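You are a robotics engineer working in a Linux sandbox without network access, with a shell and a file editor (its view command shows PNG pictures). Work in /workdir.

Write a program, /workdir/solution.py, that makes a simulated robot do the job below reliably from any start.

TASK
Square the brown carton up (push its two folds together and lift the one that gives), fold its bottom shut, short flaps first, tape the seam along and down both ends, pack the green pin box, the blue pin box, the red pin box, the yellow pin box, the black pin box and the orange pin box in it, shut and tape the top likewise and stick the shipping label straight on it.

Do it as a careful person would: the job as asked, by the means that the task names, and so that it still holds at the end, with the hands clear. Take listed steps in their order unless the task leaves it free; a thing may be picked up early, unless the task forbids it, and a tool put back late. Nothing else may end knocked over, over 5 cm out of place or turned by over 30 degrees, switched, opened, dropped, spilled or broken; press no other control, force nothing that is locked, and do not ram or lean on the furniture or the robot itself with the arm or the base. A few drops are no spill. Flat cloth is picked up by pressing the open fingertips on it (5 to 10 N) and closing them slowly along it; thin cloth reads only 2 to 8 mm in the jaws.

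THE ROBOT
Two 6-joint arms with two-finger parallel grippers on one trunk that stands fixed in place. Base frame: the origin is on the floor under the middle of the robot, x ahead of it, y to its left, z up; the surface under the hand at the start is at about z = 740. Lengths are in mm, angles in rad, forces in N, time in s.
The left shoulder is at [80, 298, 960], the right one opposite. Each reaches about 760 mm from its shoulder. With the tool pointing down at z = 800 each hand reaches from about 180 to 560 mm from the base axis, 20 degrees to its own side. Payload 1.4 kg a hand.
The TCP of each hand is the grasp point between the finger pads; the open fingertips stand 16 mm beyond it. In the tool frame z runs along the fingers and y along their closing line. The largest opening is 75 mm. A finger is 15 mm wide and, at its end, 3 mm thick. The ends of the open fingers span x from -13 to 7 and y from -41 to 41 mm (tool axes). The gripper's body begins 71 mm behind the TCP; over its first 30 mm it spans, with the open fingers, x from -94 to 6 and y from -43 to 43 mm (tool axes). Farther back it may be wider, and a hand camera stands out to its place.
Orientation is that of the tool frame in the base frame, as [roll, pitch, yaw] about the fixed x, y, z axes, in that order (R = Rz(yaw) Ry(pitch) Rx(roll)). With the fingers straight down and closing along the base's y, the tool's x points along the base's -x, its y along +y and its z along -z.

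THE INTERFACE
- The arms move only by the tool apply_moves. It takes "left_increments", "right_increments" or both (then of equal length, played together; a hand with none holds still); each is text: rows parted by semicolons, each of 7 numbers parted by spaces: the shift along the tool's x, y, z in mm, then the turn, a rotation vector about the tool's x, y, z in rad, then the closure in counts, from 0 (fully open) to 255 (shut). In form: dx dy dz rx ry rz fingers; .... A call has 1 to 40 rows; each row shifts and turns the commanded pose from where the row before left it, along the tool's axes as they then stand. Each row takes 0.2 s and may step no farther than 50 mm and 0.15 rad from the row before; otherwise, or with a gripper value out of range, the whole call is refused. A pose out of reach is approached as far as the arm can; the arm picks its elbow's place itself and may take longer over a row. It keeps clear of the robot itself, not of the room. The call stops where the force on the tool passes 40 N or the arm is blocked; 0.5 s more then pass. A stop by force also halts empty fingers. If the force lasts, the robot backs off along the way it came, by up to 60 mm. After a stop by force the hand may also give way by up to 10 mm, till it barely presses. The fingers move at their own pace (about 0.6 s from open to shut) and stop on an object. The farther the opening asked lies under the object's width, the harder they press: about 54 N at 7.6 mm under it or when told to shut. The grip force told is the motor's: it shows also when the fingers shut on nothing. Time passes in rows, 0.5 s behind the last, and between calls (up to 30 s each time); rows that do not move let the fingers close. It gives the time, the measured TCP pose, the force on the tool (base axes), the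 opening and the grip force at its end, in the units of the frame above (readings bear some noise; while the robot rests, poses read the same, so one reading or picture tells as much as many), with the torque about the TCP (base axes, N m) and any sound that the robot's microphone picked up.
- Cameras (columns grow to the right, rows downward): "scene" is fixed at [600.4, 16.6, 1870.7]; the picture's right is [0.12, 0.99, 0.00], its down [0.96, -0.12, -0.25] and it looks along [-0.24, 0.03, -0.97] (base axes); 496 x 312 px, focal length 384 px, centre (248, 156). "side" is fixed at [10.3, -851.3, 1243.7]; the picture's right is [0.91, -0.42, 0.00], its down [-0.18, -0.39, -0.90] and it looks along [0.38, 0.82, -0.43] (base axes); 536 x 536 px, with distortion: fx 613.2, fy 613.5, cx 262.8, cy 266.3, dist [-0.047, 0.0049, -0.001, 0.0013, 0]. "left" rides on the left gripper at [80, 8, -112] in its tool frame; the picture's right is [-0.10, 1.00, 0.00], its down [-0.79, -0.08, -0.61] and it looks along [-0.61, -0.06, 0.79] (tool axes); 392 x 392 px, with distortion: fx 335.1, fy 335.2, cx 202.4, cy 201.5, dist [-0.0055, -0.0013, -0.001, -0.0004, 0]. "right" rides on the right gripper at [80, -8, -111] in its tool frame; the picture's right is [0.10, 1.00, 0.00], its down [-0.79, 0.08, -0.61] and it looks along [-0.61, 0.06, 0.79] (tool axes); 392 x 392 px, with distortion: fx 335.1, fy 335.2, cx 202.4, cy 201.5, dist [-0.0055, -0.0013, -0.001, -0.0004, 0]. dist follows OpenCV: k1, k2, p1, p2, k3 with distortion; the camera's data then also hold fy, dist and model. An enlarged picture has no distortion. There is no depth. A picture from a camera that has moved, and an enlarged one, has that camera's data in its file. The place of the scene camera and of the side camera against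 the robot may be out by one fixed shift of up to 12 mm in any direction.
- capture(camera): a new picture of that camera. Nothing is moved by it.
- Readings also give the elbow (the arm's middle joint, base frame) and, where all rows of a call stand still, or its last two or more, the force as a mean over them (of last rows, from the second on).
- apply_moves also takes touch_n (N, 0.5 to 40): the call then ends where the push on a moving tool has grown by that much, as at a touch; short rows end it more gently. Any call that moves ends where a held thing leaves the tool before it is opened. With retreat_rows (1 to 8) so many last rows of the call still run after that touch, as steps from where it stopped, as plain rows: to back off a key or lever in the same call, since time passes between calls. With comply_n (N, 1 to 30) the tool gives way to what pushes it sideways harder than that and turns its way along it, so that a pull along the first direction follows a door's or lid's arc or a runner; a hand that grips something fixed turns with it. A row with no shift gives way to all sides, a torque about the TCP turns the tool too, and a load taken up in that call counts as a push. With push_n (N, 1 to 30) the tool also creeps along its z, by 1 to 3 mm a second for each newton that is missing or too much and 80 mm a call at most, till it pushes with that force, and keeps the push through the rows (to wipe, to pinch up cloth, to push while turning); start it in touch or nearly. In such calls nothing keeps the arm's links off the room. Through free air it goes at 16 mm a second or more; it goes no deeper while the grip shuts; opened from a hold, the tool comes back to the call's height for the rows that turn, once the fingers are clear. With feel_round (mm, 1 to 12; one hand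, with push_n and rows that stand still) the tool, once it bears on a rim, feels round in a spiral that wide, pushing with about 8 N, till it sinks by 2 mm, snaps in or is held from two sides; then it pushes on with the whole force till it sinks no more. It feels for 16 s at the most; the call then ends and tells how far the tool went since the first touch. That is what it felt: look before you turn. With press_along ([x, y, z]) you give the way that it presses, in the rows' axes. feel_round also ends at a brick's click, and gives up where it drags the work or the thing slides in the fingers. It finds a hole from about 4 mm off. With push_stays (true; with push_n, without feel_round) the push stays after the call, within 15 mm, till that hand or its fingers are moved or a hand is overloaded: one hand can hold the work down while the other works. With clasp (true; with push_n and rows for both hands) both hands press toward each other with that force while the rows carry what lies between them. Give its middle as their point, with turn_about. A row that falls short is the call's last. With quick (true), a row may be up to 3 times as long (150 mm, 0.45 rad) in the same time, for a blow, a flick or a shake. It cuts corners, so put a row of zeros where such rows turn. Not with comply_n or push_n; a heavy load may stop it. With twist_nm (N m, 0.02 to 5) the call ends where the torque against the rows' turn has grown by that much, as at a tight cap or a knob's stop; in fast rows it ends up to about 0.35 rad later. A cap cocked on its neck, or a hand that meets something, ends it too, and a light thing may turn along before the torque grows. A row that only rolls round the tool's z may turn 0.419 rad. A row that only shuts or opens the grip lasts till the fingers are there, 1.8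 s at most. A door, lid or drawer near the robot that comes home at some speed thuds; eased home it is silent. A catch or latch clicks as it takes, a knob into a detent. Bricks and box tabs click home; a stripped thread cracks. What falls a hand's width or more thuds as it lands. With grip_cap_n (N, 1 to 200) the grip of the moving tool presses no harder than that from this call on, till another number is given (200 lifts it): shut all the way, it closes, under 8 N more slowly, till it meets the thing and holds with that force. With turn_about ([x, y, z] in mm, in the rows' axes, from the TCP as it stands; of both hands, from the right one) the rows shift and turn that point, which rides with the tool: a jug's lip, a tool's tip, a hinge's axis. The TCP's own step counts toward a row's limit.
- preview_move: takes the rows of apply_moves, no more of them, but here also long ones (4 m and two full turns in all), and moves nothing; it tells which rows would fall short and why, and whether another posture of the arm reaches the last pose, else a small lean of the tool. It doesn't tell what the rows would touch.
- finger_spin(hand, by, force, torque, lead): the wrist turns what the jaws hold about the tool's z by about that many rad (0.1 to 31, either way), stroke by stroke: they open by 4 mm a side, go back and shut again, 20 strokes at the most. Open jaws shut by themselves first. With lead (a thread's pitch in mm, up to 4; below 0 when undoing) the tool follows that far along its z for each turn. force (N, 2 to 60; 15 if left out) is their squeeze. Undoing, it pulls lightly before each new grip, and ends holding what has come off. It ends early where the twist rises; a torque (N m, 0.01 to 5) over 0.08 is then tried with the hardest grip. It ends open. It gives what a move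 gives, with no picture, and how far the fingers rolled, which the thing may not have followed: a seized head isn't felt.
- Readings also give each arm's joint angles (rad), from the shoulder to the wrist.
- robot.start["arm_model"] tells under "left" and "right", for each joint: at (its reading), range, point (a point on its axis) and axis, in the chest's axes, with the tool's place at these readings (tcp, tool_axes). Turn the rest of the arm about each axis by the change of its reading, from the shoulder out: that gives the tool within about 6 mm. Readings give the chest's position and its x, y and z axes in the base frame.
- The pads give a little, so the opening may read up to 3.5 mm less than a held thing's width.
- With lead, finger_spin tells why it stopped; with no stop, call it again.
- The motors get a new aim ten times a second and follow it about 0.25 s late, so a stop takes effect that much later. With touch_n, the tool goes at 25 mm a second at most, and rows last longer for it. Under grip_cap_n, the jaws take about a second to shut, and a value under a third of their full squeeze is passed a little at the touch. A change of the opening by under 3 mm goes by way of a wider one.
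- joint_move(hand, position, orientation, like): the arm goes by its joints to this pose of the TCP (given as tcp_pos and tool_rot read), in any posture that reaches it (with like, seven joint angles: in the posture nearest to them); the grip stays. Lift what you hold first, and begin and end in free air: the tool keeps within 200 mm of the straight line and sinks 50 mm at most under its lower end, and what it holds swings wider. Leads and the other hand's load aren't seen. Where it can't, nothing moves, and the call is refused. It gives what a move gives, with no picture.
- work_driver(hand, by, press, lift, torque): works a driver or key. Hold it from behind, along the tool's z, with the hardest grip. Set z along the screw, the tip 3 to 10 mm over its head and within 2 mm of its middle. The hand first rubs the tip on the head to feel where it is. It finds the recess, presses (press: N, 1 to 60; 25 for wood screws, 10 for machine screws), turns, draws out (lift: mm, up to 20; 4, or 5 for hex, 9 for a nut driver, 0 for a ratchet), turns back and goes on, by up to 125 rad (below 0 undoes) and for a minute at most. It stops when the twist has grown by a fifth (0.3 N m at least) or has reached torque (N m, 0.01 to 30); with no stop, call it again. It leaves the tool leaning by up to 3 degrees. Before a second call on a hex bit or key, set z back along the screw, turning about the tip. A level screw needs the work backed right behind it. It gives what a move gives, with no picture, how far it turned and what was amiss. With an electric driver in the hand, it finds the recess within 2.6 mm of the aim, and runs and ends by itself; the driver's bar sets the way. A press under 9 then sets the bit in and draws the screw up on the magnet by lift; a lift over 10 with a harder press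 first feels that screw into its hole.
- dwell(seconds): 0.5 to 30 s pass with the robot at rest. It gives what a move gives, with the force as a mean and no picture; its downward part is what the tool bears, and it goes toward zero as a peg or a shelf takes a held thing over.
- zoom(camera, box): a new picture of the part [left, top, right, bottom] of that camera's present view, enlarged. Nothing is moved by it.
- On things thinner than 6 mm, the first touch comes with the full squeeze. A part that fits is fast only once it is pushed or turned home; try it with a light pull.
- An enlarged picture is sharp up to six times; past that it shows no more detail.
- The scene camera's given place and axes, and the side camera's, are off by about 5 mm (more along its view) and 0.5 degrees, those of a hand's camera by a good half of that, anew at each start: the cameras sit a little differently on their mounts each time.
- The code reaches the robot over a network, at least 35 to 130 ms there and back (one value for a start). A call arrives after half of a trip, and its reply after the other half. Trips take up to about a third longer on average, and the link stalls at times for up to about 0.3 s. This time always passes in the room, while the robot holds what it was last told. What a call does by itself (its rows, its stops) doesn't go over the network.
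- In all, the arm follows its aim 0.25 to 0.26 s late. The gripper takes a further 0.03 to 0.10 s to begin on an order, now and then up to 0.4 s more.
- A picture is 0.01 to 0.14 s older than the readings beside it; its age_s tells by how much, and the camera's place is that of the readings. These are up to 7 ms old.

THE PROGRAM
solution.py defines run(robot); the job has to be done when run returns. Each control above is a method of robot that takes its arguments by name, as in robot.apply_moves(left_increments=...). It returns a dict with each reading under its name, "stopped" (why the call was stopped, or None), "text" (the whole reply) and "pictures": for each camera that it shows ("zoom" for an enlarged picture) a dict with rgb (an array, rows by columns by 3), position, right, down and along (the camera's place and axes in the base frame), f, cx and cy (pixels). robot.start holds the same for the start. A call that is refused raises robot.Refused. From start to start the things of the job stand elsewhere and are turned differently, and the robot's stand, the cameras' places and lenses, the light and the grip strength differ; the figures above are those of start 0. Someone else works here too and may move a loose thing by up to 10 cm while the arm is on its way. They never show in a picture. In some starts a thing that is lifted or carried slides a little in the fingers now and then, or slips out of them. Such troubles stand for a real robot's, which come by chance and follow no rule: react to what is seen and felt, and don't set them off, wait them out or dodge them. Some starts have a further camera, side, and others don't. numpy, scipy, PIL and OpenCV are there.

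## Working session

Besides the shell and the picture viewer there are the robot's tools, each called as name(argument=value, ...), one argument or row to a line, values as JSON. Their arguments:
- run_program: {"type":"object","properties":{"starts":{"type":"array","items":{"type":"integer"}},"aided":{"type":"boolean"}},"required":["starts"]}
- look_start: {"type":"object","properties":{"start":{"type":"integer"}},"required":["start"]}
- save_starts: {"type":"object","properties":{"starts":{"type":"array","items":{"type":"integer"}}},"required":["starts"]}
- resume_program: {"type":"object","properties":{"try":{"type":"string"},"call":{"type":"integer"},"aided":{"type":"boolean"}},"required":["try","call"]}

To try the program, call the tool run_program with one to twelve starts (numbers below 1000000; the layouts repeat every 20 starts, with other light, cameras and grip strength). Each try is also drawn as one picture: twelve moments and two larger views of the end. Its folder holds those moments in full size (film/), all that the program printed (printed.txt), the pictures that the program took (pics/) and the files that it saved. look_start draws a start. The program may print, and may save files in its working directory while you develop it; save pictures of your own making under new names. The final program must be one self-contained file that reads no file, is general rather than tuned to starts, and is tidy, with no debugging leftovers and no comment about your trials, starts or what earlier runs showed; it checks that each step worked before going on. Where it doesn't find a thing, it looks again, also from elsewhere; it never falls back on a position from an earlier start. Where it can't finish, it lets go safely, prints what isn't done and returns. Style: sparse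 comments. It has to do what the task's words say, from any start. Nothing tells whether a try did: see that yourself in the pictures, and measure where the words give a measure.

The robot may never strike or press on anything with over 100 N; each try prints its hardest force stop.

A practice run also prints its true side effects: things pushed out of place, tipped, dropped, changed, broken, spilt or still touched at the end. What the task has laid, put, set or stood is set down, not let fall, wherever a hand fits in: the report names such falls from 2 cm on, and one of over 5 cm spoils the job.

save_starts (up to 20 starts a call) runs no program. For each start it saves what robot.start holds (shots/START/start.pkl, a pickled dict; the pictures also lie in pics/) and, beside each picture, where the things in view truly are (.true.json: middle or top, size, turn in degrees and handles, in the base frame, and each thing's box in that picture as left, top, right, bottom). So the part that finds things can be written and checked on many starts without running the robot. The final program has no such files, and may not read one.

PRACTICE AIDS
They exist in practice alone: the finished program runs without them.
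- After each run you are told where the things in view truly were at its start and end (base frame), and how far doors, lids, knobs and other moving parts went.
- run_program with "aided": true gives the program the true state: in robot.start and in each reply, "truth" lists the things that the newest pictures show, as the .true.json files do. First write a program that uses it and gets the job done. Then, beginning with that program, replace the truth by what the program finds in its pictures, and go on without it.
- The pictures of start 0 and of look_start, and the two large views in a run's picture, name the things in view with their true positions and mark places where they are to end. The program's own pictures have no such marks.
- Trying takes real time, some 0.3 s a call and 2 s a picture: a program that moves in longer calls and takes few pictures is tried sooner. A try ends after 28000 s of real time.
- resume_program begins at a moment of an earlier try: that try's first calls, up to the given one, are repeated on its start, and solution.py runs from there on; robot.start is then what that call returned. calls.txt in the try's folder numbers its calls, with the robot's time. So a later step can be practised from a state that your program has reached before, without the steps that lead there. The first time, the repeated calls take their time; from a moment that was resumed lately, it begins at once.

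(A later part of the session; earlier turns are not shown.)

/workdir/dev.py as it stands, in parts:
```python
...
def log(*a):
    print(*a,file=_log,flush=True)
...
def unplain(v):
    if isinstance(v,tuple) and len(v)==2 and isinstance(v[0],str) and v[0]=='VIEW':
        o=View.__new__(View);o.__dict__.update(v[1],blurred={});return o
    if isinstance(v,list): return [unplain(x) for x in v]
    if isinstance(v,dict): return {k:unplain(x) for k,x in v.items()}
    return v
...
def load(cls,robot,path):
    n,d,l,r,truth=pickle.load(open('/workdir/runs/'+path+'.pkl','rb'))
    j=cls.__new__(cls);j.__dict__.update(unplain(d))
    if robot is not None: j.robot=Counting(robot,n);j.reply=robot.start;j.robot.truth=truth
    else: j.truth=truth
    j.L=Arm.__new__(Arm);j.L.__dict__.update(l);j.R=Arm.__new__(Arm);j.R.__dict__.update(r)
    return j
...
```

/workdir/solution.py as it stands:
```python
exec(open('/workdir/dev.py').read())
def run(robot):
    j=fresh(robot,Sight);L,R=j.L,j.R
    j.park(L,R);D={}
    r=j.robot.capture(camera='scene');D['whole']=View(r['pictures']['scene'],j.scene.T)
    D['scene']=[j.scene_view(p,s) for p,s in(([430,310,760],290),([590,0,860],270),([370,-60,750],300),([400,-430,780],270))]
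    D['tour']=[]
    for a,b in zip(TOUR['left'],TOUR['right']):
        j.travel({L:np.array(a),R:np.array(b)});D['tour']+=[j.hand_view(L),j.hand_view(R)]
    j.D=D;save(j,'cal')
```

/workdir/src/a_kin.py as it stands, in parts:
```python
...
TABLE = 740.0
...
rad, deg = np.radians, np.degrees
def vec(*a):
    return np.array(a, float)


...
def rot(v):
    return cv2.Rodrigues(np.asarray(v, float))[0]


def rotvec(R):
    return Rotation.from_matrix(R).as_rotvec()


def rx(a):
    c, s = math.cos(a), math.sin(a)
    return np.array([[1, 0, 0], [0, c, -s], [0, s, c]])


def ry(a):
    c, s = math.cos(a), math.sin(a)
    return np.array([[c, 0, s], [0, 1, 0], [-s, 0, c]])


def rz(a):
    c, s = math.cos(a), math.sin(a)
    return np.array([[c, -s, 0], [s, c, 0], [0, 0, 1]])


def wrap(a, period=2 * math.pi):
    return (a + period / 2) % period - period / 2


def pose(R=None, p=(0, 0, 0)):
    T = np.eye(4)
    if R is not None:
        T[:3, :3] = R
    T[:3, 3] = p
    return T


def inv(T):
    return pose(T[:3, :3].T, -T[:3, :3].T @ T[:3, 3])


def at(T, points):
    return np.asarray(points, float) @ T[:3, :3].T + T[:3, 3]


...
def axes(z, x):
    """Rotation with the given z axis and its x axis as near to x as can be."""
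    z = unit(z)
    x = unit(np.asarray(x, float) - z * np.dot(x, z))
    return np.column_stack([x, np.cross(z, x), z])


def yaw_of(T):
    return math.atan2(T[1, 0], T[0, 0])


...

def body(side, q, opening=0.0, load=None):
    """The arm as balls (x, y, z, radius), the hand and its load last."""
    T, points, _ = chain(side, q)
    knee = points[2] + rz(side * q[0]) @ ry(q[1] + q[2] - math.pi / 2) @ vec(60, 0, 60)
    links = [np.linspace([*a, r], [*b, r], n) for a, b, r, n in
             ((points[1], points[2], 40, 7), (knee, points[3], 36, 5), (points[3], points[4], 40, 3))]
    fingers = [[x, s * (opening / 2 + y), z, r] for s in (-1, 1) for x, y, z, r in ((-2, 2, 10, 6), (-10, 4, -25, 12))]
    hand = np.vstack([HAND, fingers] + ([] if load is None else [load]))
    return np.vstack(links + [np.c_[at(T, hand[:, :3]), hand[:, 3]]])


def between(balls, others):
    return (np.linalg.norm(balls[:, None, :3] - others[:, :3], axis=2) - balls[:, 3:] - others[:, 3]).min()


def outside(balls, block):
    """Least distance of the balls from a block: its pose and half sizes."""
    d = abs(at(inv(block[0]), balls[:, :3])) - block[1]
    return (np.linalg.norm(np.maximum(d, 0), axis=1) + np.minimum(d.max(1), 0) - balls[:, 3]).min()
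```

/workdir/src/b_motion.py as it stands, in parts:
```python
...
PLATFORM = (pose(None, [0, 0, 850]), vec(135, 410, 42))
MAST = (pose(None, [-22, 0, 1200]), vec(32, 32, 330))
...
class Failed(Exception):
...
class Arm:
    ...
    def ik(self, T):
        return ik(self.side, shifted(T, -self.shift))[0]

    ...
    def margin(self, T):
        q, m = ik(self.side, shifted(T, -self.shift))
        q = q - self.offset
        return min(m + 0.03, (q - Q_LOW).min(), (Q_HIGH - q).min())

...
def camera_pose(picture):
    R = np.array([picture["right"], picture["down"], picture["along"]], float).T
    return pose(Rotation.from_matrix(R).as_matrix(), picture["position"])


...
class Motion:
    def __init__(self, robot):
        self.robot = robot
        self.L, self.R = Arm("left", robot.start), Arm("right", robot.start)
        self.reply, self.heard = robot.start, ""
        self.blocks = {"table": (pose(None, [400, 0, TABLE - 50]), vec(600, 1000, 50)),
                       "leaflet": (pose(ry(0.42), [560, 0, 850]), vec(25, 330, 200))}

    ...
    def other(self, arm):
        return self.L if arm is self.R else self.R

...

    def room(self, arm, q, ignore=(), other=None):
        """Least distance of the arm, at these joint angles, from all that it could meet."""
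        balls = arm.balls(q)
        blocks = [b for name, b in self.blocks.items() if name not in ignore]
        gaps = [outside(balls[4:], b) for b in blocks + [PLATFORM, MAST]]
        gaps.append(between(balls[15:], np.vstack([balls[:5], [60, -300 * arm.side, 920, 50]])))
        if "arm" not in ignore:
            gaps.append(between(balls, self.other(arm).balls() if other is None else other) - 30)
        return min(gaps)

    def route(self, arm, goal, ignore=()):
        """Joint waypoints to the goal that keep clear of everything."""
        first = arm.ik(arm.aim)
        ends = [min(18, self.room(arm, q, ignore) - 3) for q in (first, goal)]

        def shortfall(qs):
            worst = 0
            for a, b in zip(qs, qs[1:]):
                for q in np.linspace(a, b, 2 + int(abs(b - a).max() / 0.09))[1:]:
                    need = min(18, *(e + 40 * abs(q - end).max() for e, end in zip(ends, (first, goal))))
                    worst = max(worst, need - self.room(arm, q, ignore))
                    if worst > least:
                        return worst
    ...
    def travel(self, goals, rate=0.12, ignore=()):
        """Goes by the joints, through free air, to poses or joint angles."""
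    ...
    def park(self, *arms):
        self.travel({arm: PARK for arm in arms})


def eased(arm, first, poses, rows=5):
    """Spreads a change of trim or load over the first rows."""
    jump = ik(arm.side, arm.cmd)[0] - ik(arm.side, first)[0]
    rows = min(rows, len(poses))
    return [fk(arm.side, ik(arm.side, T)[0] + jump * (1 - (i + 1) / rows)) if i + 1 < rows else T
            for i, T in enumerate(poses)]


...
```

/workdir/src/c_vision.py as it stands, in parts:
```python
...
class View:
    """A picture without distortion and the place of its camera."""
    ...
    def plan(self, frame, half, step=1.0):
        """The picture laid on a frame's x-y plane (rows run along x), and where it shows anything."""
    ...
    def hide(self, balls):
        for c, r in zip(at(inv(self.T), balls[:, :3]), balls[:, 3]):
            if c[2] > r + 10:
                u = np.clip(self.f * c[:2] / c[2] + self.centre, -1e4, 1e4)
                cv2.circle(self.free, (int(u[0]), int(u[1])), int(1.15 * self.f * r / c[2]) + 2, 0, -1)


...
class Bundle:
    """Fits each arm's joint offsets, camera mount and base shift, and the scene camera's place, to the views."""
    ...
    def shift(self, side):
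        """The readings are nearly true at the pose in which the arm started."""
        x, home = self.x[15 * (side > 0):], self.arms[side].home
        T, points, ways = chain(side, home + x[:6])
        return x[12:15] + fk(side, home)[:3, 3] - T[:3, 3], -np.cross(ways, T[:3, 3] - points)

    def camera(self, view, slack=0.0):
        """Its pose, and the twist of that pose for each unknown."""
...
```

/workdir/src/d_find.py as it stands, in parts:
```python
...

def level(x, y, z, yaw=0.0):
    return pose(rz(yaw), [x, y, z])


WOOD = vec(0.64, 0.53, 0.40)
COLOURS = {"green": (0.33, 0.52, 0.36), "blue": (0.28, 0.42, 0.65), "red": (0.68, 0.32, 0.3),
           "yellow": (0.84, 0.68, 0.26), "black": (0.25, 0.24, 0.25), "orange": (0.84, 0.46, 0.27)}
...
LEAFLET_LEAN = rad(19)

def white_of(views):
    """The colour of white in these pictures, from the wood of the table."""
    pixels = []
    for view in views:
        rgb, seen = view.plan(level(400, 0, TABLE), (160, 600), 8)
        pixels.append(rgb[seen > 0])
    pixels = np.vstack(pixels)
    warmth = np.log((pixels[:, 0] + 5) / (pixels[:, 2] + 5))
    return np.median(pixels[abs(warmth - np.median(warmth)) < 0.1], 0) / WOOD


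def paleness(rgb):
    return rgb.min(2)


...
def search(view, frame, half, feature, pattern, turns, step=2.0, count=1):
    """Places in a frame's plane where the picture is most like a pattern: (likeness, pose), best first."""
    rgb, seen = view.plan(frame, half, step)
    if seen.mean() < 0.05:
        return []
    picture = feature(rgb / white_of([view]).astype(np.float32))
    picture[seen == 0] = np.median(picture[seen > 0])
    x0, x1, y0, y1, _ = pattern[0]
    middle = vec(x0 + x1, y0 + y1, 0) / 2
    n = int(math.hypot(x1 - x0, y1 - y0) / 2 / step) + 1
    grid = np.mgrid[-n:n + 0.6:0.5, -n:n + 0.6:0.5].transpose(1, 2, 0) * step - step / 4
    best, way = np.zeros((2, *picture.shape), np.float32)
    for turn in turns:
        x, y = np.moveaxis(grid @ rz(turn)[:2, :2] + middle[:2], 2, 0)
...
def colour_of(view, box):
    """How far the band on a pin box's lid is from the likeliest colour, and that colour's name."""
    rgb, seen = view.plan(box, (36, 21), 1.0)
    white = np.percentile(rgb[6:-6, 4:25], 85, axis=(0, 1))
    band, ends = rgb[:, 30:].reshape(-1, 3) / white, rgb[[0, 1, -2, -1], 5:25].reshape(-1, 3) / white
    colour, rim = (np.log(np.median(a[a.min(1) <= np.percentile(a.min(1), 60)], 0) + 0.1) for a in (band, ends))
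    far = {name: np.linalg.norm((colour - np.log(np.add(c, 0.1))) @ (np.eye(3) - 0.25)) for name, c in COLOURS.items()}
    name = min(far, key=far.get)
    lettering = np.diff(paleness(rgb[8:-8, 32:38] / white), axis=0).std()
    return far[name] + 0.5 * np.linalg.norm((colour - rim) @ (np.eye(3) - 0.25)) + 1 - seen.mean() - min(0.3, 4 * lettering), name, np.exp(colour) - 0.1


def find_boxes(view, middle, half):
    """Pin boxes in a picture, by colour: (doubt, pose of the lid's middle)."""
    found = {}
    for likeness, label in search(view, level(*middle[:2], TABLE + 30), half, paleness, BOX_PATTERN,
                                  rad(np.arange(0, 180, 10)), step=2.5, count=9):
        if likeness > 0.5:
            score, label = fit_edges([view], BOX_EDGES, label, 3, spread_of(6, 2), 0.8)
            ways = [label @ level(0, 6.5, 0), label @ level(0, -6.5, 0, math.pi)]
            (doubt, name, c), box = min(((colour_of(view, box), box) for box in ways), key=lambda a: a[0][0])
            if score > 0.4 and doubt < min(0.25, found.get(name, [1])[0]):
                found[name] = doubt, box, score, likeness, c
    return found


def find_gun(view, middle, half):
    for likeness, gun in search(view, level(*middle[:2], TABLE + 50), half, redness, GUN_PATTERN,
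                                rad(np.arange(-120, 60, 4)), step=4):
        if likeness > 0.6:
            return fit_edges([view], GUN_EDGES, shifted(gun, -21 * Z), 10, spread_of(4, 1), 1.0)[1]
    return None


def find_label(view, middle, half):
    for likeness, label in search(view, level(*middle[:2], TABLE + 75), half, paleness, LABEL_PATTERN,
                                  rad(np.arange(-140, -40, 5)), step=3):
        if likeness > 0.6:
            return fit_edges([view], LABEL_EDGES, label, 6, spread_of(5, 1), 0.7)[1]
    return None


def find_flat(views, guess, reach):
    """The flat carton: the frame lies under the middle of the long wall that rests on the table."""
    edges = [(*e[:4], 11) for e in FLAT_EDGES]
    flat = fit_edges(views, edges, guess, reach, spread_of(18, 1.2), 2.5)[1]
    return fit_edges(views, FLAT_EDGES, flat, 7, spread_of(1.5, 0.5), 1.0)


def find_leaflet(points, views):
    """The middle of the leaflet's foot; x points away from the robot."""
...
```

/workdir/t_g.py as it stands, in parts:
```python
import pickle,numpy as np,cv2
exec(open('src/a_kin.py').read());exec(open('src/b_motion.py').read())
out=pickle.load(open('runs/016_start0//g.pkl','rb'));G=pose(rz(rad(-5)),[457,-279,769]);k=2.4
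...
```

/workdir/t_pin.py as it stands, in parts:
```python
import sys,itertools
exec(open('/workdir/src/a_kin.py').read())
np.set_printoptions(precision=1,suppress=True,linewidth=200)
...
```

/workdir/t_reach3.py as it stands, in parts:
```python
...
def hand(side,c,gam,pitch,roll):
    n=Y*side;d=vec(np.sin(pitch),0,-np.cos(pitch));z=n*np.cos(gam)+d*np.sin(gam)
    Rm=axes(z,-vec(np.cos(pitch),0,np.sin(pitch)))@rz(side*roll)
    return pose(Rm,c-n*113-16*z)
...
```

```bash
cd /workdir && cat runs/033_start0/solution.py; for r in 031 033 035; do cut -c1-170 runs/${r}_start0/log.txt | head -32; done; cut -c1-230 runs/023_start0/log.txt | head -16
```

```text
exec(open('/workdir/dev.py').read())
def compliance(arm,point):
    T,P,W=chain(arm.side,arm.q);J=np.cross(W,at(T,point)-P);return J.T@(J/STIFFNESS[:,None])
def run(robot):
    j=load(Motion,robot,'031_start0/ck_wall');L,R=j.L,j.R;H=j.H
    M=j.M;Mr=M[:3,:3];u,t=Mr[:,0],Mr[:,1]
    g=lambda s,h,lam:gun_at(at(M,[0,s,h]),t,rad(lam))@H
    rp=at(inv(H),[0,0,0]);rol=lambda:at(inv(M)@R.now@inv(H),[0,0,0])
    def look(n,size=110,c=None):
        T=shot(j,n,at(M,c if c is not None else rol()),size);log(n,brief(T),rol(),names(T),at(R.now@inv(H),[-141.5,50.5,0]))
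    drag=np.array([3.,0.])
    def step(s,h,a,lam,fn):
        a=rad(a);n=t*np.cos(a)-Z*np.sin(a);w=t*np.sin(a)+Z*np.cos(a);B=np.column_stack([w,u])
        R.loads['p']=(n*fn+B@drag,rp)
        j.move({R:g(s,h,lam)},step=5)
        C=compliance(R,rp);Ce=B.T@(C-np.outer(C@n,C@n)/(n@C@n))@B
        e=at(M,[0,s,h])-at(R.now,rp)
        drag[:]=np.clip(drag+.7*np.linalg.solve(Ce,B.T@e),-10,12)
        log(f'{s:.0f} {h:.0f}',rol(),'drag',drag,'F',Mr.T@R.force,'dr',Mr.T@deg(rotvec(R.aim[:3,:3]@R.now[:3,:3].T)),'L',at(inv(M)@L.now,[0,0,14]))
    log(Mr.T@compliance(R,rp)@Mr)
    for h in (-40,-30,-20,-10,-2): step(-125,h,0,12,4)
    look('up')
    for a in (25,50,75,90): step(-113-12*np.cos(rad(a)),12*np.sin(rad(a)),a,14,4+a/30)
    look('corner')
    for s in (-103,-90,-75): step(s,12,90,16,8)
    look('top');j.drag=drag;save(j,'top')
   SOUND 192 None ['heard: rip']
wall C[334, -93, 869] yaw-54 tilt90 fbf=91 bbf=91 lbf=102 red tape gun[487, -162, 1029] yaw-50 tilt91 rbf=100 backW=91 rightW=89 [   2.  -120.5  -44.6] [ 0.2 -4.1 -3.9] [
CHECKPOINT wall call 193 t 248.2
up C[334, -93, 869] yaw-54 tilt90 fbf=91 bbf=91 lbf=102 red tape gun[486, -163, 1047] yaw-56 tilt90 rbf=100 backW=91 rightW=89 [  -2.6 -120.5  -27.2] [-0.4 -3.7 -5.7] ['r
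   SOUND 196 None ['heard: rip']
   SOUND 197 None ['heard: rip']
corner C[334, -93, 869] yaw-54 tilt90 fbf=91 bbf=91 lbf=102 red tape gun[472, -162, 1063] yaw-72 tilt85 rbf=100 backW=91 rightW=89 [ -24.8 -120.8  -11.7] [-0.7 -3.2 -2.3]
top C[334, -93, 869] yaw-54 tilt90 fbf=91 bbf=91 lbf=102 red tape gun[451, -153, 1048] yaw-78 tilt81 rbf=100 backW=91 rightW=89 [ -49.6 -118.3  -25.6] [ 1.5 -7.9 -3.1] ['
CHECKPOINT top call 202 t 259.4
[[10.3 -1.1  8.6]
 [-1.1 13.3 -2.8]
 [ 8.6 -2.8  9.7]]
-125 -40 [  13.2 -121.7  -28.8] drag [ 3.1 -1.1] F [ 0.  -3.4 -5.2] dr [ 0.   3.  -0.2] L [-2.  19.5  7.5]
-125 -30 [  11.3 -121.5  -19.6] drag [ 3.  -1.8] F [-0.3 -3.7 -5.8] dr [-0.   2.6 -0.3] L [-2.  19.5  7.5]
   SOUND 196 None ['heard: rip']
-125 -20 [   6.7 -120.8  -14.1] drag [ 2.9 -2.2] F [ 0.2 -3.7 -4.9] dr [-0.2  1.8 -0.1] L [-2.  19.5  7.5]
-125 -10 [   4.2 -119.1   -5.1] drag [ 2.5 -2.2] F [ 0.4 -2.4 -3.5] dr [-0.5  1.4 -0.1] L [-2.1 20.1  6.7]
-125 -2 [  6.7 -93.    5.1] drag [ 2.2 -2.4] F [-0.2 -0.6 -4.2] dr [-3.9  2.  -2.6] L [-2.1 20.1  6.7]
up C[334, -93, 869] yaw-54 tilt90 fbf=91 bbf=91 lbf=102 red tape gun[478, -143, 1077] yaw-36 tilt92 rbf=100 backW=91 rightW=89 [  6.7 -93.    5.1] ['red tape gun'] [ 474.
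   SOUND 200 None ['heard: rip']
-124 5 [ -1.7 -70.1   3.8] drag [-2.9  1.9] F [-0.1 -1.3 -2. ] dr [-7.3 -0.  -4.1] L [-2.1 20.1  6.7]
-121 9 [ -1.5 -87.8   3.3] drag [-6.4  5.1] F [-2.4  0.8 -2.5] dr [-4.4 -0.2 -2.4] L [-2.1 20.1  6.7]
   SOUND 202 None ['heard: rip']
-116 12 [  -7.3 -151.1    2. ] drag [-2.6  2.8] F [-0.4 -0.5 -4.4] dr [ 4.7 -1.4  3.2] L [-2.1 20.1  6.7]
   SOUND 203 None ['heard: snap']
-113 12 [ -21.6 -131.6  -12.3] drag [-2.2  6.1] F [-1.4  0.1 -4.2] dr [ 1.9 -4.3  2.5] L [-2.1 20.1  6.7]
corner C[334, -93, 869] yaw-54 tilt90 fbf=91 bbf=91 lbf=102 red tape gun[477, -165, 1062] yaw-70 tilt86 rbf=100 backW=91 rightW=89 [ -21.6 -131.6  -12.3] ['red tape gun']
-103 12 [   3.1 -117.5   -0.7] drag [-1.   4.7] F [ 0.2 -1.  -3.1] dr [ 1.7 -0.7  1.2] L [-2.1 20.1  6.7]
-90 12 [   1.5 -112.9    0.2] drag [0.9 2.9] F [ 0.7 -2.  -3.4] dr [ 2.6 -0.7  2.1] L [-2.1 20.1  6.7]
   SOUND 207 None ['heard: rip']
-75 12 [  7.3 -66.4   3.8] drag [0.6 1.6] F [ 0.5 -0.2  0.7] dr [-1.   0.3 -0.5] L [-2.  19.6  7. ]
top C[334, -93, 869] yaw-54 tilt90 fbf=91 bbf=91 lbf=102 red tape gun[455, -104, 1080] yaw-51 tilt91 rbf=100 backW=91 rightW=89 [  7.3 -66.4   3.8] ['red tape gun'] [ 451
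CHECKPOINT top call 208 t 261.2
   SOUND 216 None ['heard: rip']
   SOUND 217 None ['heard: rip, rip']
-40 5 [ -0.6 -33.4   3.9] F [-0.1 -0.9 -0.2] dr [-1.3  0.4 -0.3]
   SOUND 218 None ['heard: rip, rip']
0 5 [-1.4  1.9  4.6] F [-1.6 -1.2 -0.4] dr [-1.1  0.6  0.1]
   SOUND 219 None ['heard: rip']
40 5 [-0.2 41.9  5.1] F [-0.7 -1.7  0. ] dr [-1.   0.5 -0.1]
   SOUND 220 None ['heard: rip']
70 5 [ 1.9 71.3  5.6] F [-2.4 -2.7 -0.5] dr [-1.2  0.8  0.1]
   SOUND 221 None ['heard: rip']
90 5 [ 2.3 91.6  6.5] F [-1.5 -1.7  0.9] dr [-1.5  1.   0. ]
s90 C[333, -94, 869] yaw-54 tilt90 red tape gun[312, 84, 1065] yaw-52 tilt92 lbf=102 leftW=89 fbf=91 bbf=91 backW=91 ltf=0 [ 2.3 91.6  6.5] ['red tape gun'] [ 308.9   80.
CHECKPOINT s90 call 222 t 285.2
   SOUND 223 None ['heard: rip']
100 5 [  2.6 100.7   7. ] F [-1.1 -0.6 -0.4] dr [-1.1  1.   0.1]
106 5 [  1.7 104.6   7.9] F [-0.7 -1.  -2.1] dr [-1.   0.7  0. ]
112 5 [  0.5 114.4   4.4] F [-1.9 -2.7 -5.7] dr [-1.8  0.6  0.3]
118 5 [  0.7 121.6  -0.7] F [-1.1 -2.9 -5.2] dr [-1.7  0.1 -0.1]
124 5 [  1.  129.5  -1.9] F [-1.5 -2.7 -4.8] dr [-1.9  0.1 -0.5]
130 5 [  1.5 135.6  -1.8] F [-1.4 -2.1 -5. ] dr [-1.8  0.1 -0.6]
136 5 [  1.7 141.6  -1.9] F [-1.5 -2.5 -4.2] dr [-1.8  0.1 -0.7]
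corner C[333, -94, 869] yaw-54 tilt90 red tape gun[280, 129, 1053] yaw-53 tilt91 lbf=102 leftW=89 fbf=91 bbf=91 backW=91 rbf=98 [  1.7 141.6  -1.9] ['red tape gun'] [ 277
CHECKPOINT corner call 230 t 291.2
124 -15 [ -4.  118.1 -18. ] F [ 0.7  1.2 -4.5] dr [ 1.5 -1.   0.4]
124 -30 [ -2.9 117.6 -27.5] F [ 1.   0.7 -3.6] dr [ 1.  -0.5  0.6]
124 -45 [ -2.6 117.8 -38. ] F [-1.   0.8 -2.9] dr [0.6 0.  0.8]
124 -60 [ -2.3 118.4 -54. ] F [ 0.1  0.2 -3.1] dr [0.4 0.1 0.8]
down C[335, -97, 869] yaw-54 tilt90 red tape gun[288, 114, 999] yaw-54 tilt91 leftW=89 lbf=102 fbf=91 bbf=91 backW=91 rbf=98 [ -2.3 118.4 -54. ] ['red tape gun'] [286.7 1
CHECKPOINT down call 235 t 296.3
124 -60 [ -3.3 113.5 -61.6] F [ 1.9  2.8 -4.6] dr [ 2.3 -0.4  1.3]
l40 C[338, -101, 869] yaw-54 tilt90 red tape gun[299, 99, 997] yaw-55 tilt90 leftW=89 lbf=102 bbf=91 fbf=91 backW=91 rbf=98 [ -3.3 113.5 -61.6] ['red tape gun'] [298.4  9
124 -60 [ -2.7 112.5 -61.5] F [ 1.9  2.3 -2.9] dr [ 2.2 -0.4  1. ]
free C[443, 103, 742] yaw-81 tilt0 rightW=77 rbf=-0 backW=103 rtf=-0 bbf=0 btf=0 leftW=77 [-0.4  0.3 -0.4] [ 0.3 -0.2 -0.2]
left [np.float64(0.54), np.float64(0.55), np.float64(0.52), np.float64(0.42), np.float64(0.5), np.float64(0.49), np.float64(0.48), np.float64(0.43)]
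right [np.float64(0.66), np.float64(0.68), np.float64(0.7), np.float64(0.65), np.float64(0.62), np.float64(0.63), np.float64(0.64), np.float64(0.65)]
pre C[443, 103, 742] yaw-81 tilt0 leftW=77 rightW=77 lbf=0 rbf=-0 rtf=-0 ltf=0 backW=103 [-0.1  0.5 -1.6] [ 0.9 -1.1  0. ]
CHECKPOINT pre call 57 t 86.3
clasp C[449, 85, 742] yaw-80 tilt0 leftW=88 rightW=88 lbf=0 rbf=-0 rtf=-0 ltf=0 backW=92 bbf=0 [-1.4  7.1  0.6] [ 0.7 -6.2  1.3]
 n 59 | l now [418.3 207.  825.3] aim-now [ 0.9  1.1 -3.6] dr [ 0.8 -0.   0.8] F [-1.4  7.1  0.6] gap 0.3 | r now [459.6 -40.3 836.1] aim-now [-0.9 -0.7 -4.3] dr [-1.   0.4 -0.8] F [ 0.7 -6.2  1.3] gap 0.1
up C[408, -43, 812] yaw-89 tilt2 leftW=92 rightW=92 lbf=0 rbf=-0 rtf=-0 ltf=0 backW=88 [-0.7  6.3 -1. ] [ 0.5 -5.6 -0.3]
 n 61 | l now [398.5  85.9 898. ] aim-now [4.4 0.2 2.9] dr [-0.2 -1.   0.2] F [-0.7  6.3 -1. ] gap 0.3 | r now [ 404.7 -164.   906.2] aim-now [-1.7 -2.2  4.7] dr [ 0.2 -0.5  0.1] F [ 0.5 -5.6 -0.3] gap 0.1
[[np.float64(0.68), np.float64(0.58)], [np.float64(0.63), np.float64(0.58)], [np.float64(0.57), np.float64(0.59)]]
t45 C[352, -46, 838] yaw-90 tilt46 leftW=92 rightW=92 lbf=0 rbf=-0 rtf=-0 ltf=0 backW=88 [-2.4  6.1 -1.3] [ 0.  -7.2 -0.3]
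 n 63 | l now [402.5  85.  904.6] aim-now [3.1 1.1 1. ] dr [-1.7  0.9  0.1] F [-2.4  6.1 -1.3] gap 0.3 | r now [ 412.2 -164.2  913.4] aim-now [ 0.5 -1.9 -0.7] dr [-0.1  0.1 -0.1] F [ 0.  -7.2 -0.3] gap 0.1
[[np.float64(0.52), np.float64(0.41)], [np.float64(0.4), np.float64(0.1)], [np.float64(0.05), np.float64(-0.21)]]
t90 C[346, -58, 881] yaw-81 tilt90 leftW=92 rightW=92 lbf=0 rbf=-0 rtf=-0 ltf=0 backW=88 [-2.9  3.8  0.9] [-3.3 -4.  -0.6]
 n 65 | l now [406.3  81.9 915.6] aim-now [ 4.6  4.2 -8.5] dr [-0.5  0.5  0.8] F [-2.9  3.8  0.9] gap 0.3 | r now [ 452.1 -163.   876.8] aim-now [-31.2  -3.1  30.2] dr [-0.3 14.8  0.2] F [-3.3 -4.  -0.6] gap 0.1
down C[343, -52, 869] yaw-82 tilt90 leftW=91 rightW=91 lbf=0 rbf=-0 rtf=-0 ltf=0 backW=89 [-1.7  7.6  3. ] [ 1.9 -5.4  4.2]
```

```bash
cd /workdir
python3 - <<'E'
p='src/a_kin.py';s=open(p).read()
a=s.index('def outside')
s=s[:a]+'''def outside(balls, blocks):
    """Least distance of the balls from any of the blocks, each a pose and half sizes."""
    poses, halves = map(np.array, zip(*blocks))
    d = abs((balls[:, :3] - poses[:, None, :3, 3]) @ poses[:, :3, :3]) - halves[:, None]
    return (np.sqrt((np.maximum(d, 0) ** 2).sum(2)) + np.minimum(d.max(2), 0) - balls[:, 3]).min()


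def block(frame, x0, x1, y0, y1, z0, z1):
    return frame @ pose(None, vec(x0 + x1, y0 + y1, z0 + z1) / 2), vec(x1 - x0, y1 - y0, z1 - z0) / 2


def placed(T, balls):
    return np.c_[at(T, balls[:, :3]), balls[:, 3]]


def level(x, y, z, yaw=0.0):
    return pose(rz(yaw), [x, y, z])
'''
s=s.replace("return np.vstack(links + [np.c_[at(T, hand[:, :3]), hand[:, 3]]])","return np.vstack([links, placed(T, hand)])")
a=s.index('    links = [np.linspace');b=s.index('    fingers = [[')
s=s[:a]+'''    links = LINKS @ np.c_[[points[1], points[2], knee, points[3], points[4]], [40, 40, 36, 38, 40]]
'''+s[b:]
s=s.replace('''

def body(''','''
LINKS = np.vstack([np.linspace(*np.eye(5)[[a, a + 1]], n) for a, n in ((0, 7), (2, 5), (3, 3))])


def body(''')
s=s.replace('''    return pose(T[:3, :3].T, -T''','''    return pose(T[:3, :3].T, -T''')
s=s.replace('''    return np.column_stack([x, np.cross(z, x), z])''','''    return np.array([x, z[[1, 2, 0]] * x[[2, 0, 1]] - z[[2, 0, 1]] * x[[1, 2, 0]], z]).T''')
s=s.replace('''def rotvec(R):
    return Rotation.from_matrix(R).as_rotvec()''','''def rotvec(R):
    v = vec(R[2, 1] - R[1, 2], R[0, 2] - R[2, 0], R[1, 0] - R[0, 1]) / 2
    s, c = math.sqrt(v @ v), (R[0, 0] + R[1, 1] + R[2, 2] - 1) / 2
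    return v * math.atan2(s, c) / max(s, 1e-12) if c > -0.9 else Rotation.from_matrix(R).as_rotvec()''')
open(p,'w').write(s)
p='src/d_find.py';s=open(p).read()
s=s.replace('''def level(x, y, z, yaw=0.0):
    return pose(rz(yaw), [x, y, z])


''','')
s=s.replace(", name, np.exp(colour) - 0.1",", name").replace("(doubt, name, c), box","(doubt, name), box").replace("found[name] = doubt, box, score, likeness, c","found[name] = doubt, box")
open(p,'w').write(s)
p='src/b_motion.py';s=open(p).read()
a=s.index('    def room(');b=s.index('    def route(')
s=s[:a]+'''    def room(self, arm, q, ignore=(), other=None):
        """Least distance of the arm, at these joint angles, from all that it could meet."""
        balls = arm.balls(q)
        gaps = [outside(balls[4:], self.things(ignore) + [PLATFORM, MAST]),
                between(balls[15:], np.vstack([balls[:5], [60, -300 * arm.side, 920, 50]]))]
        if "arm" not in ignore:
            gaps.append(between(balls, self.other(arm).balls() if other is None else other) - 30)
        return min(gaps)

    def things(self, ignore=()):
        return [b for name, parts in self.blocks.items() if name not in ignore for b in parts]

    def ease(self, arm, poses, ignore=("arm",), floor=-math.inf):
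        """1 where all poses are well within reach and clear, below 0 where one isn't; gives up under floor."""
        ease = min(1.0, min(arm.margin(T) for T in poses) / 0.3)
        for T in poses:
            if ease <= floor:
                break
            ease = min(ease, self.room(arm, arm.ik(T), ignore) / 20)
        return ease

'''+s[b:]
s=s.replace('''        self.blocks = {"table": (pose(None, [400, 0, TABLE - 50]), vec(600, 1000, 50)),
                       "leaflet": (pose(ry(0.42), [560, 0, 850]), vec(25, 330, 200))}''','''        self.blocks = {"table": [block(pose(), 0, 1000, -1000, 1000, TABLE - 100, TABLE)],
                       "leaflet": [block(pose(ry(0.42), [560, 0, 850]), -25, 25, -330, 330, -200, 200)]}''')
s=s.replace('''def eased(''','''def best_of(options, worth):
    """The best option and its worth; worth gets the best so far, to give up early."""
    best, most = None, -math.inf
    for option in options:
        value = worth(option, most)
        if value > most:
            best, most = option, value
    return best, most


def eased(''')
open(p,'w').write(s)
E
cat > src/e_sight.py <<'E'


GUN_BALLS = np.array([[-285, 33, 0, 18], [-255, 33, 0, 18], [-225, 33, 0, 18], [-195, 33, 0, 18], [-106, 58, 0, 56],
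                      [-60, 20, 0, 30], [-150, 45, 0, 30], [-25, 10, 0, 26], [0, 0, 0, 22]], float)


def gun_blocks(gun):
    return [block(gun, -297, -160, 21, 45, -29, 16), block(gun, -165, -50, 4, 114, -29, 29),
            block(gun, -60, 13, -13, 40, -29, 29)]


def flat_blocks(flat):
    return [block(flat, -128, 128, -272, 112, 0, 12)]


class Sight(Motion):
    def __init__(self, robot):
        super().__init__(robot)
        picture = robot.start["pictures"]["scene"]
        self.scene = View(picture, camera_pose(picture))
        self.leaflet = self.gun = self.label = self.carton = None
        self.boxes = {}

    def hand_view(self, arm, box=(0, 0, 392, 392)):
        picture = self.robot.zoom(camera=arm.name, box=[int(v) for v in box])["pictures"]["zoom"]
        view = View(picture, arm.now @ arm.mount, arm)
        half = arm.gap / 2
        for s in (-1, 1):
            finger = [[9, s * (half - 1), 19], [9, s * (half + 5), 19], [9, s * (half + 14), -20],
                      [9, s * (half + 50), -75], [9, s * (half - 2), -75], [-16, s * (half - 2), 19],
                      [-55, s * (half - 2), -55], [-16, s * (half + 5), 19]]
            outline = cv2.convexHull(view.pixels(at(arm.now, finger)).astype(np.int32))
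            cv2.fillConvexPoly(view.free, outline, 0)
        view.free[max(0, int(view.centre[1] + 0.42 * view.f)):] = 0
        view.hide(self.other(arm).balls()[4:])
        return view

    def scene_view(self, middle, reach):
        """Enlarges the scene camera's picture round a point."""
        corners = self.scene.pixels([middle + reach * rz(a)[:, 0] for a in rad(np.arange(0, 360, 45))])
        size = self.scene.rgb.shape[1::-1]
        low, high = np.clip(corners.min(0), 0, np.subtract(size, 40)), np.clip(corners.max(0) + 1, 40, size)
        picture = self.robot.zoom(camera="scene", box=[int(v) for v in (*low, *high)])["pictures"]["zoom"]
        view = View(picture, self.scene.T)
        view.white = self.scene.white
        for arm in (self.L, self.R):
            view.hide(arm.balls())
        return view

    def view_from(self, arm, target, distance, near=None):
        """Takes a picture of a place from as steeply above it as the arm can, without straying far from near."""
        near = arm.ik(arm.aim if near is None else near)
        bearing = math.atan2(target[1] + 300 * arm.side, target[0] - 60)

        def posed(option):
            tilt, swing, roll = rad(option)
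            frame = pose(rz(bearing + swing) @ ry(-tilt) @ rz(roll) @ axes(-Z, Y), target)
            return frame @ pose(None, -distance * Z) @ pose(rx(-0.22)) @ inv(arm.mount)

        def worth(option, floor):
            T = posed(option)
            cost = option[0] / 60 + 0.15 * abs(arm.ik(T) - near).max()
            return min(0.7, self.ease(arm, [T], (), (floor + cost) / 3)) * 3 - cost

        option, _ = best_of(itertools.product((10, 25, 40, 55), (0, -35, 35), (0, -45, 45, -90, 90)), worth)
        arm.fingers = 0
        self.travel({arm: posed(option)})
        return self.hand_view(arm)

    def calibrate(self):
        """Looks over the table with all three cameras, and fits the robot's model to the pictures."""
        L, R = self.L, self.R
        self.park(L, R)
        self.scene.white = white_of(self.scene)
        views = [self.scene_view(vec(*middle), reach) for middle, reach in
                 (((430, 310, 760), 290), ((590, 0, 860), 270), ((370, -60, 750), 300), ((400, -430, 780), 270))]
        for left, right in zip(TOUR["left"], TOUR["right"]):
            self.travel({L: np.array(left), R: np.array(right)})
            views += [self.hand_view(L), self.hand_view(R)]
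        bundle = Bundle(views, (L, R))
        if len(bundle.points) < 30:
            raise Failed("the cameras' pictures could not be matched")
        for arm, x in ((L, bundle.x), (R, bundle.x[15:])):
            arm.offset, arm.shift, arm.last = x[:6], bundle.shift(arm.side)[0], None
            arm.mount = arm.nominal_mount @ pose(rot(x[6:9]), x[9:12])
        for view in views + [self.scene]:
            view.T = bundle.camera(view)[0]
        self.survey(views, bundle.points)

    def survey(self, views, points):
        left, right = ([v for v in views if v.side == side] for side in (-1, 1))
        self.leaflet = find_leaflet(points, views[1:2])
        self.blocks["leaflet"] = [block(self.leaflet @ pose(ry(LEAFLET_LEAN)), -2, 70, -214, 214, 0, 310),
                                  block(self.leaflet, 0, 136, -214, 214, 0, 60)]
        self.blocks["wall"] = [block(self.leaflet, 130, 300, -1000, 1000, -100, 1000)]
        for view in views[:1] + left:
            if len(self.boxes) < len(COLOURS):
                for name, (_, box) in find_boxes(view, self.on_table(-130, 350), (260, 260)).items():
                    self.boxes.get(name) is None and self.set_box(name, box)
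        gun = first(find_gun(v, self.on_table(-130, -350), (230, 200)) for v in views[3:4] + right)
        label = first(find_label(v, self.on_table(-150, -520), (230, 180)) for v in views[3:4] + right)
        if gun is None or label is None:
            raise Failed("the tape gun or the label was not found")
        self.set_gun(gun)
        self.set_label(label)
        self.carton = find_flat(views[2:3], level(*self.on_table(-190, 40), TABLE), 130)[1]
        self.blocks["carton"] = flat_blocks(self.carton)

    def on_table(self, x, y):
        """A place on the table, from the foot of the leaflet."""
        return at(self.leaflet, [x, y, 0])[:2]

    def set_box(self, name, box):
        self.boxes[name], self.blocks[name] = box, [block(box, -37.5, 37.5, -22, 22, -30, 0)]

    def set_gun(self, gun):
        self.gun, self.blocks["gun"] = gun, gun_blocks(gun)

    def set_label(self, label):
        self.label = label
        self.blocks["feeder"] = [block(label, -60, 60, -34, 86, -75, 0)]
        self.blocks["label"] = [block(label, -38, 38, -57, 57, -3, 1)]


def first(results):
    return next((r for r in results if r is not None), None)
E
python3 - <<'E'
p='/workdir/src/d_find.py';s=open(p).read()
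a=s.index('def white_of');b=s.index('def paleness')
s=s[:a]+'''def white_of(view):
    """The colour of white in a picture, from the wood of the table."""
    rgb, seen = view.plan(level(400, 0, TABLE), (200, 650), 8)
    pixels = rgb[seen > 0]
    warmth = np.log((pixels[:, 0] + 5) / (pixels[:, 2] + 5))
    return np.median(pixels[abs(warmth - np.percentile(warmth, 70)) < 0.1], 0) / WOOD.astype(np.float32)


'''+s[b:]
s=s.replace("white_of([view]).astype(np.float32)","white_of(view)")
open(p,'w').write(s)
p='/workdir/src/e_sight.py';s=open(p).read()
s=s.replace("        view.white = self.scene.white\n","").replace("        self.scene.white = white_of(self.scene)\n","")
s=s.replace("                    self.boxes.get(name) is None and self.set_box(name, box)","                    self.set_box(name, self.boxes.get(name, box))")
open(p,'w').write(s)
E
cat > t_sv.py <<'E'
exec(open('dev.py').read())
class Fake:
    def __init__(s,k): s.start=pickle.load(open(f'shots/{k}/start.pkl','rb'))
for k in (0,9,1,3,4,5,6,10,12,15,17,18):
    V,P,T=pickle.load(open(f'tmp/cal{k}.pkl','rb'));V=unplain(V);t0=time.time()
    j=Sight(Fake(k));j.survey(V,P);E=[]
    for n,b in j.boxes.items():
        t=min([t for t in T.values() if t['name']=='pin box'],key=lambda t:np.linalg.norm(t['centre']-b[:3,3]));E.append(np.r_[b[:2,3]-t['centre'][:2],wrap(deg(yaw_of(b))-t['yaw'])])
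    E=np.array(E);E[:,:2]-=np.median(E[:,:2],0);print(k,len(E),abs(E).max(0),'t %.1f'%(time.time()-t0),j.leaflet[:2,3],j.carton[:2,3],j.gun[:2,3],j.label[:2,3])
    pickle.dump({a:getattr(j,a) for a in('leaflet','gun','label','carton','boxes','blocks')},open(f'tmp/lay{k}.pkl','wb'))
E
python3 t_sv.py
```

```text
0 6 [1.2 0.5 0.5] t 2.7 [588.7  40.3] [434.1  83.5] [ 592.3 -342.1] [ 324.  -474.2]
9 6 [0.6 1.9 1. ] t 2.8 [471.6  79.2] [298.7 135.4] [ 478.6 -287.9] [ 241.7 -425.8]
1 6 [0.9 1.4 0.7] t 2.9 [583.    5.1] [373.8  83.8] [ 592.3 -341.3] [ 398.1 -469. ]
3 6 [1.7 0.5 0.4] t 2.8 [545.2  28.6] [370.6  88.3] [ 548.2 -331.8] [ 371.3 -443.8]
4 6 [0.8 2.3 1. ] t 3.0 [471.  -64.9] [297.2 -17.7] [ 524.2 -452.9] [ 406.9 -555.2]
5 5 [3.1 5.  0.8] t 7.9 [544.4  31.5] [370.4  93.4] [ 548.4 -325.6] [ 370.3 -437.3]
6 6 [0.6 1.6 0.4] t 2.8 [ 487.4 -137.2] [337.9 -88.5] [ 502.8 -478.2] [ 305.  -610.1]
10 6 [0.6 1.8 0.5] t 2.7 [487.  -98.2] [253.5 -93.8] [ 519.6 -532.4] [ 350.2 -634.4]
12 5 [0.8 2.3 0.7] t 6.0 [540.4  82.7] [325.3 132.6] [ 516.4 -261.6] [ 374.2 -439.7]
15 6 [0.6 1.1 0.3] t 2.7 [ 491.4 -119.7] [ 320.7 -110.3] [ 554.5 -521.4] [ 382.5 -643.8]
17 6 [1.6 1.4 0.7] t 2.6 [651.6 -32.2] [475.4  30.9] [ 651.4 -391.8] [ 474.4 -500.8]
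18 6 [1.1 2.  1. ] t 2.6 [591.2 -87.9] [325.6  -3. ] [ 600.8 -424.3] [ 367.1 -579.5]
```

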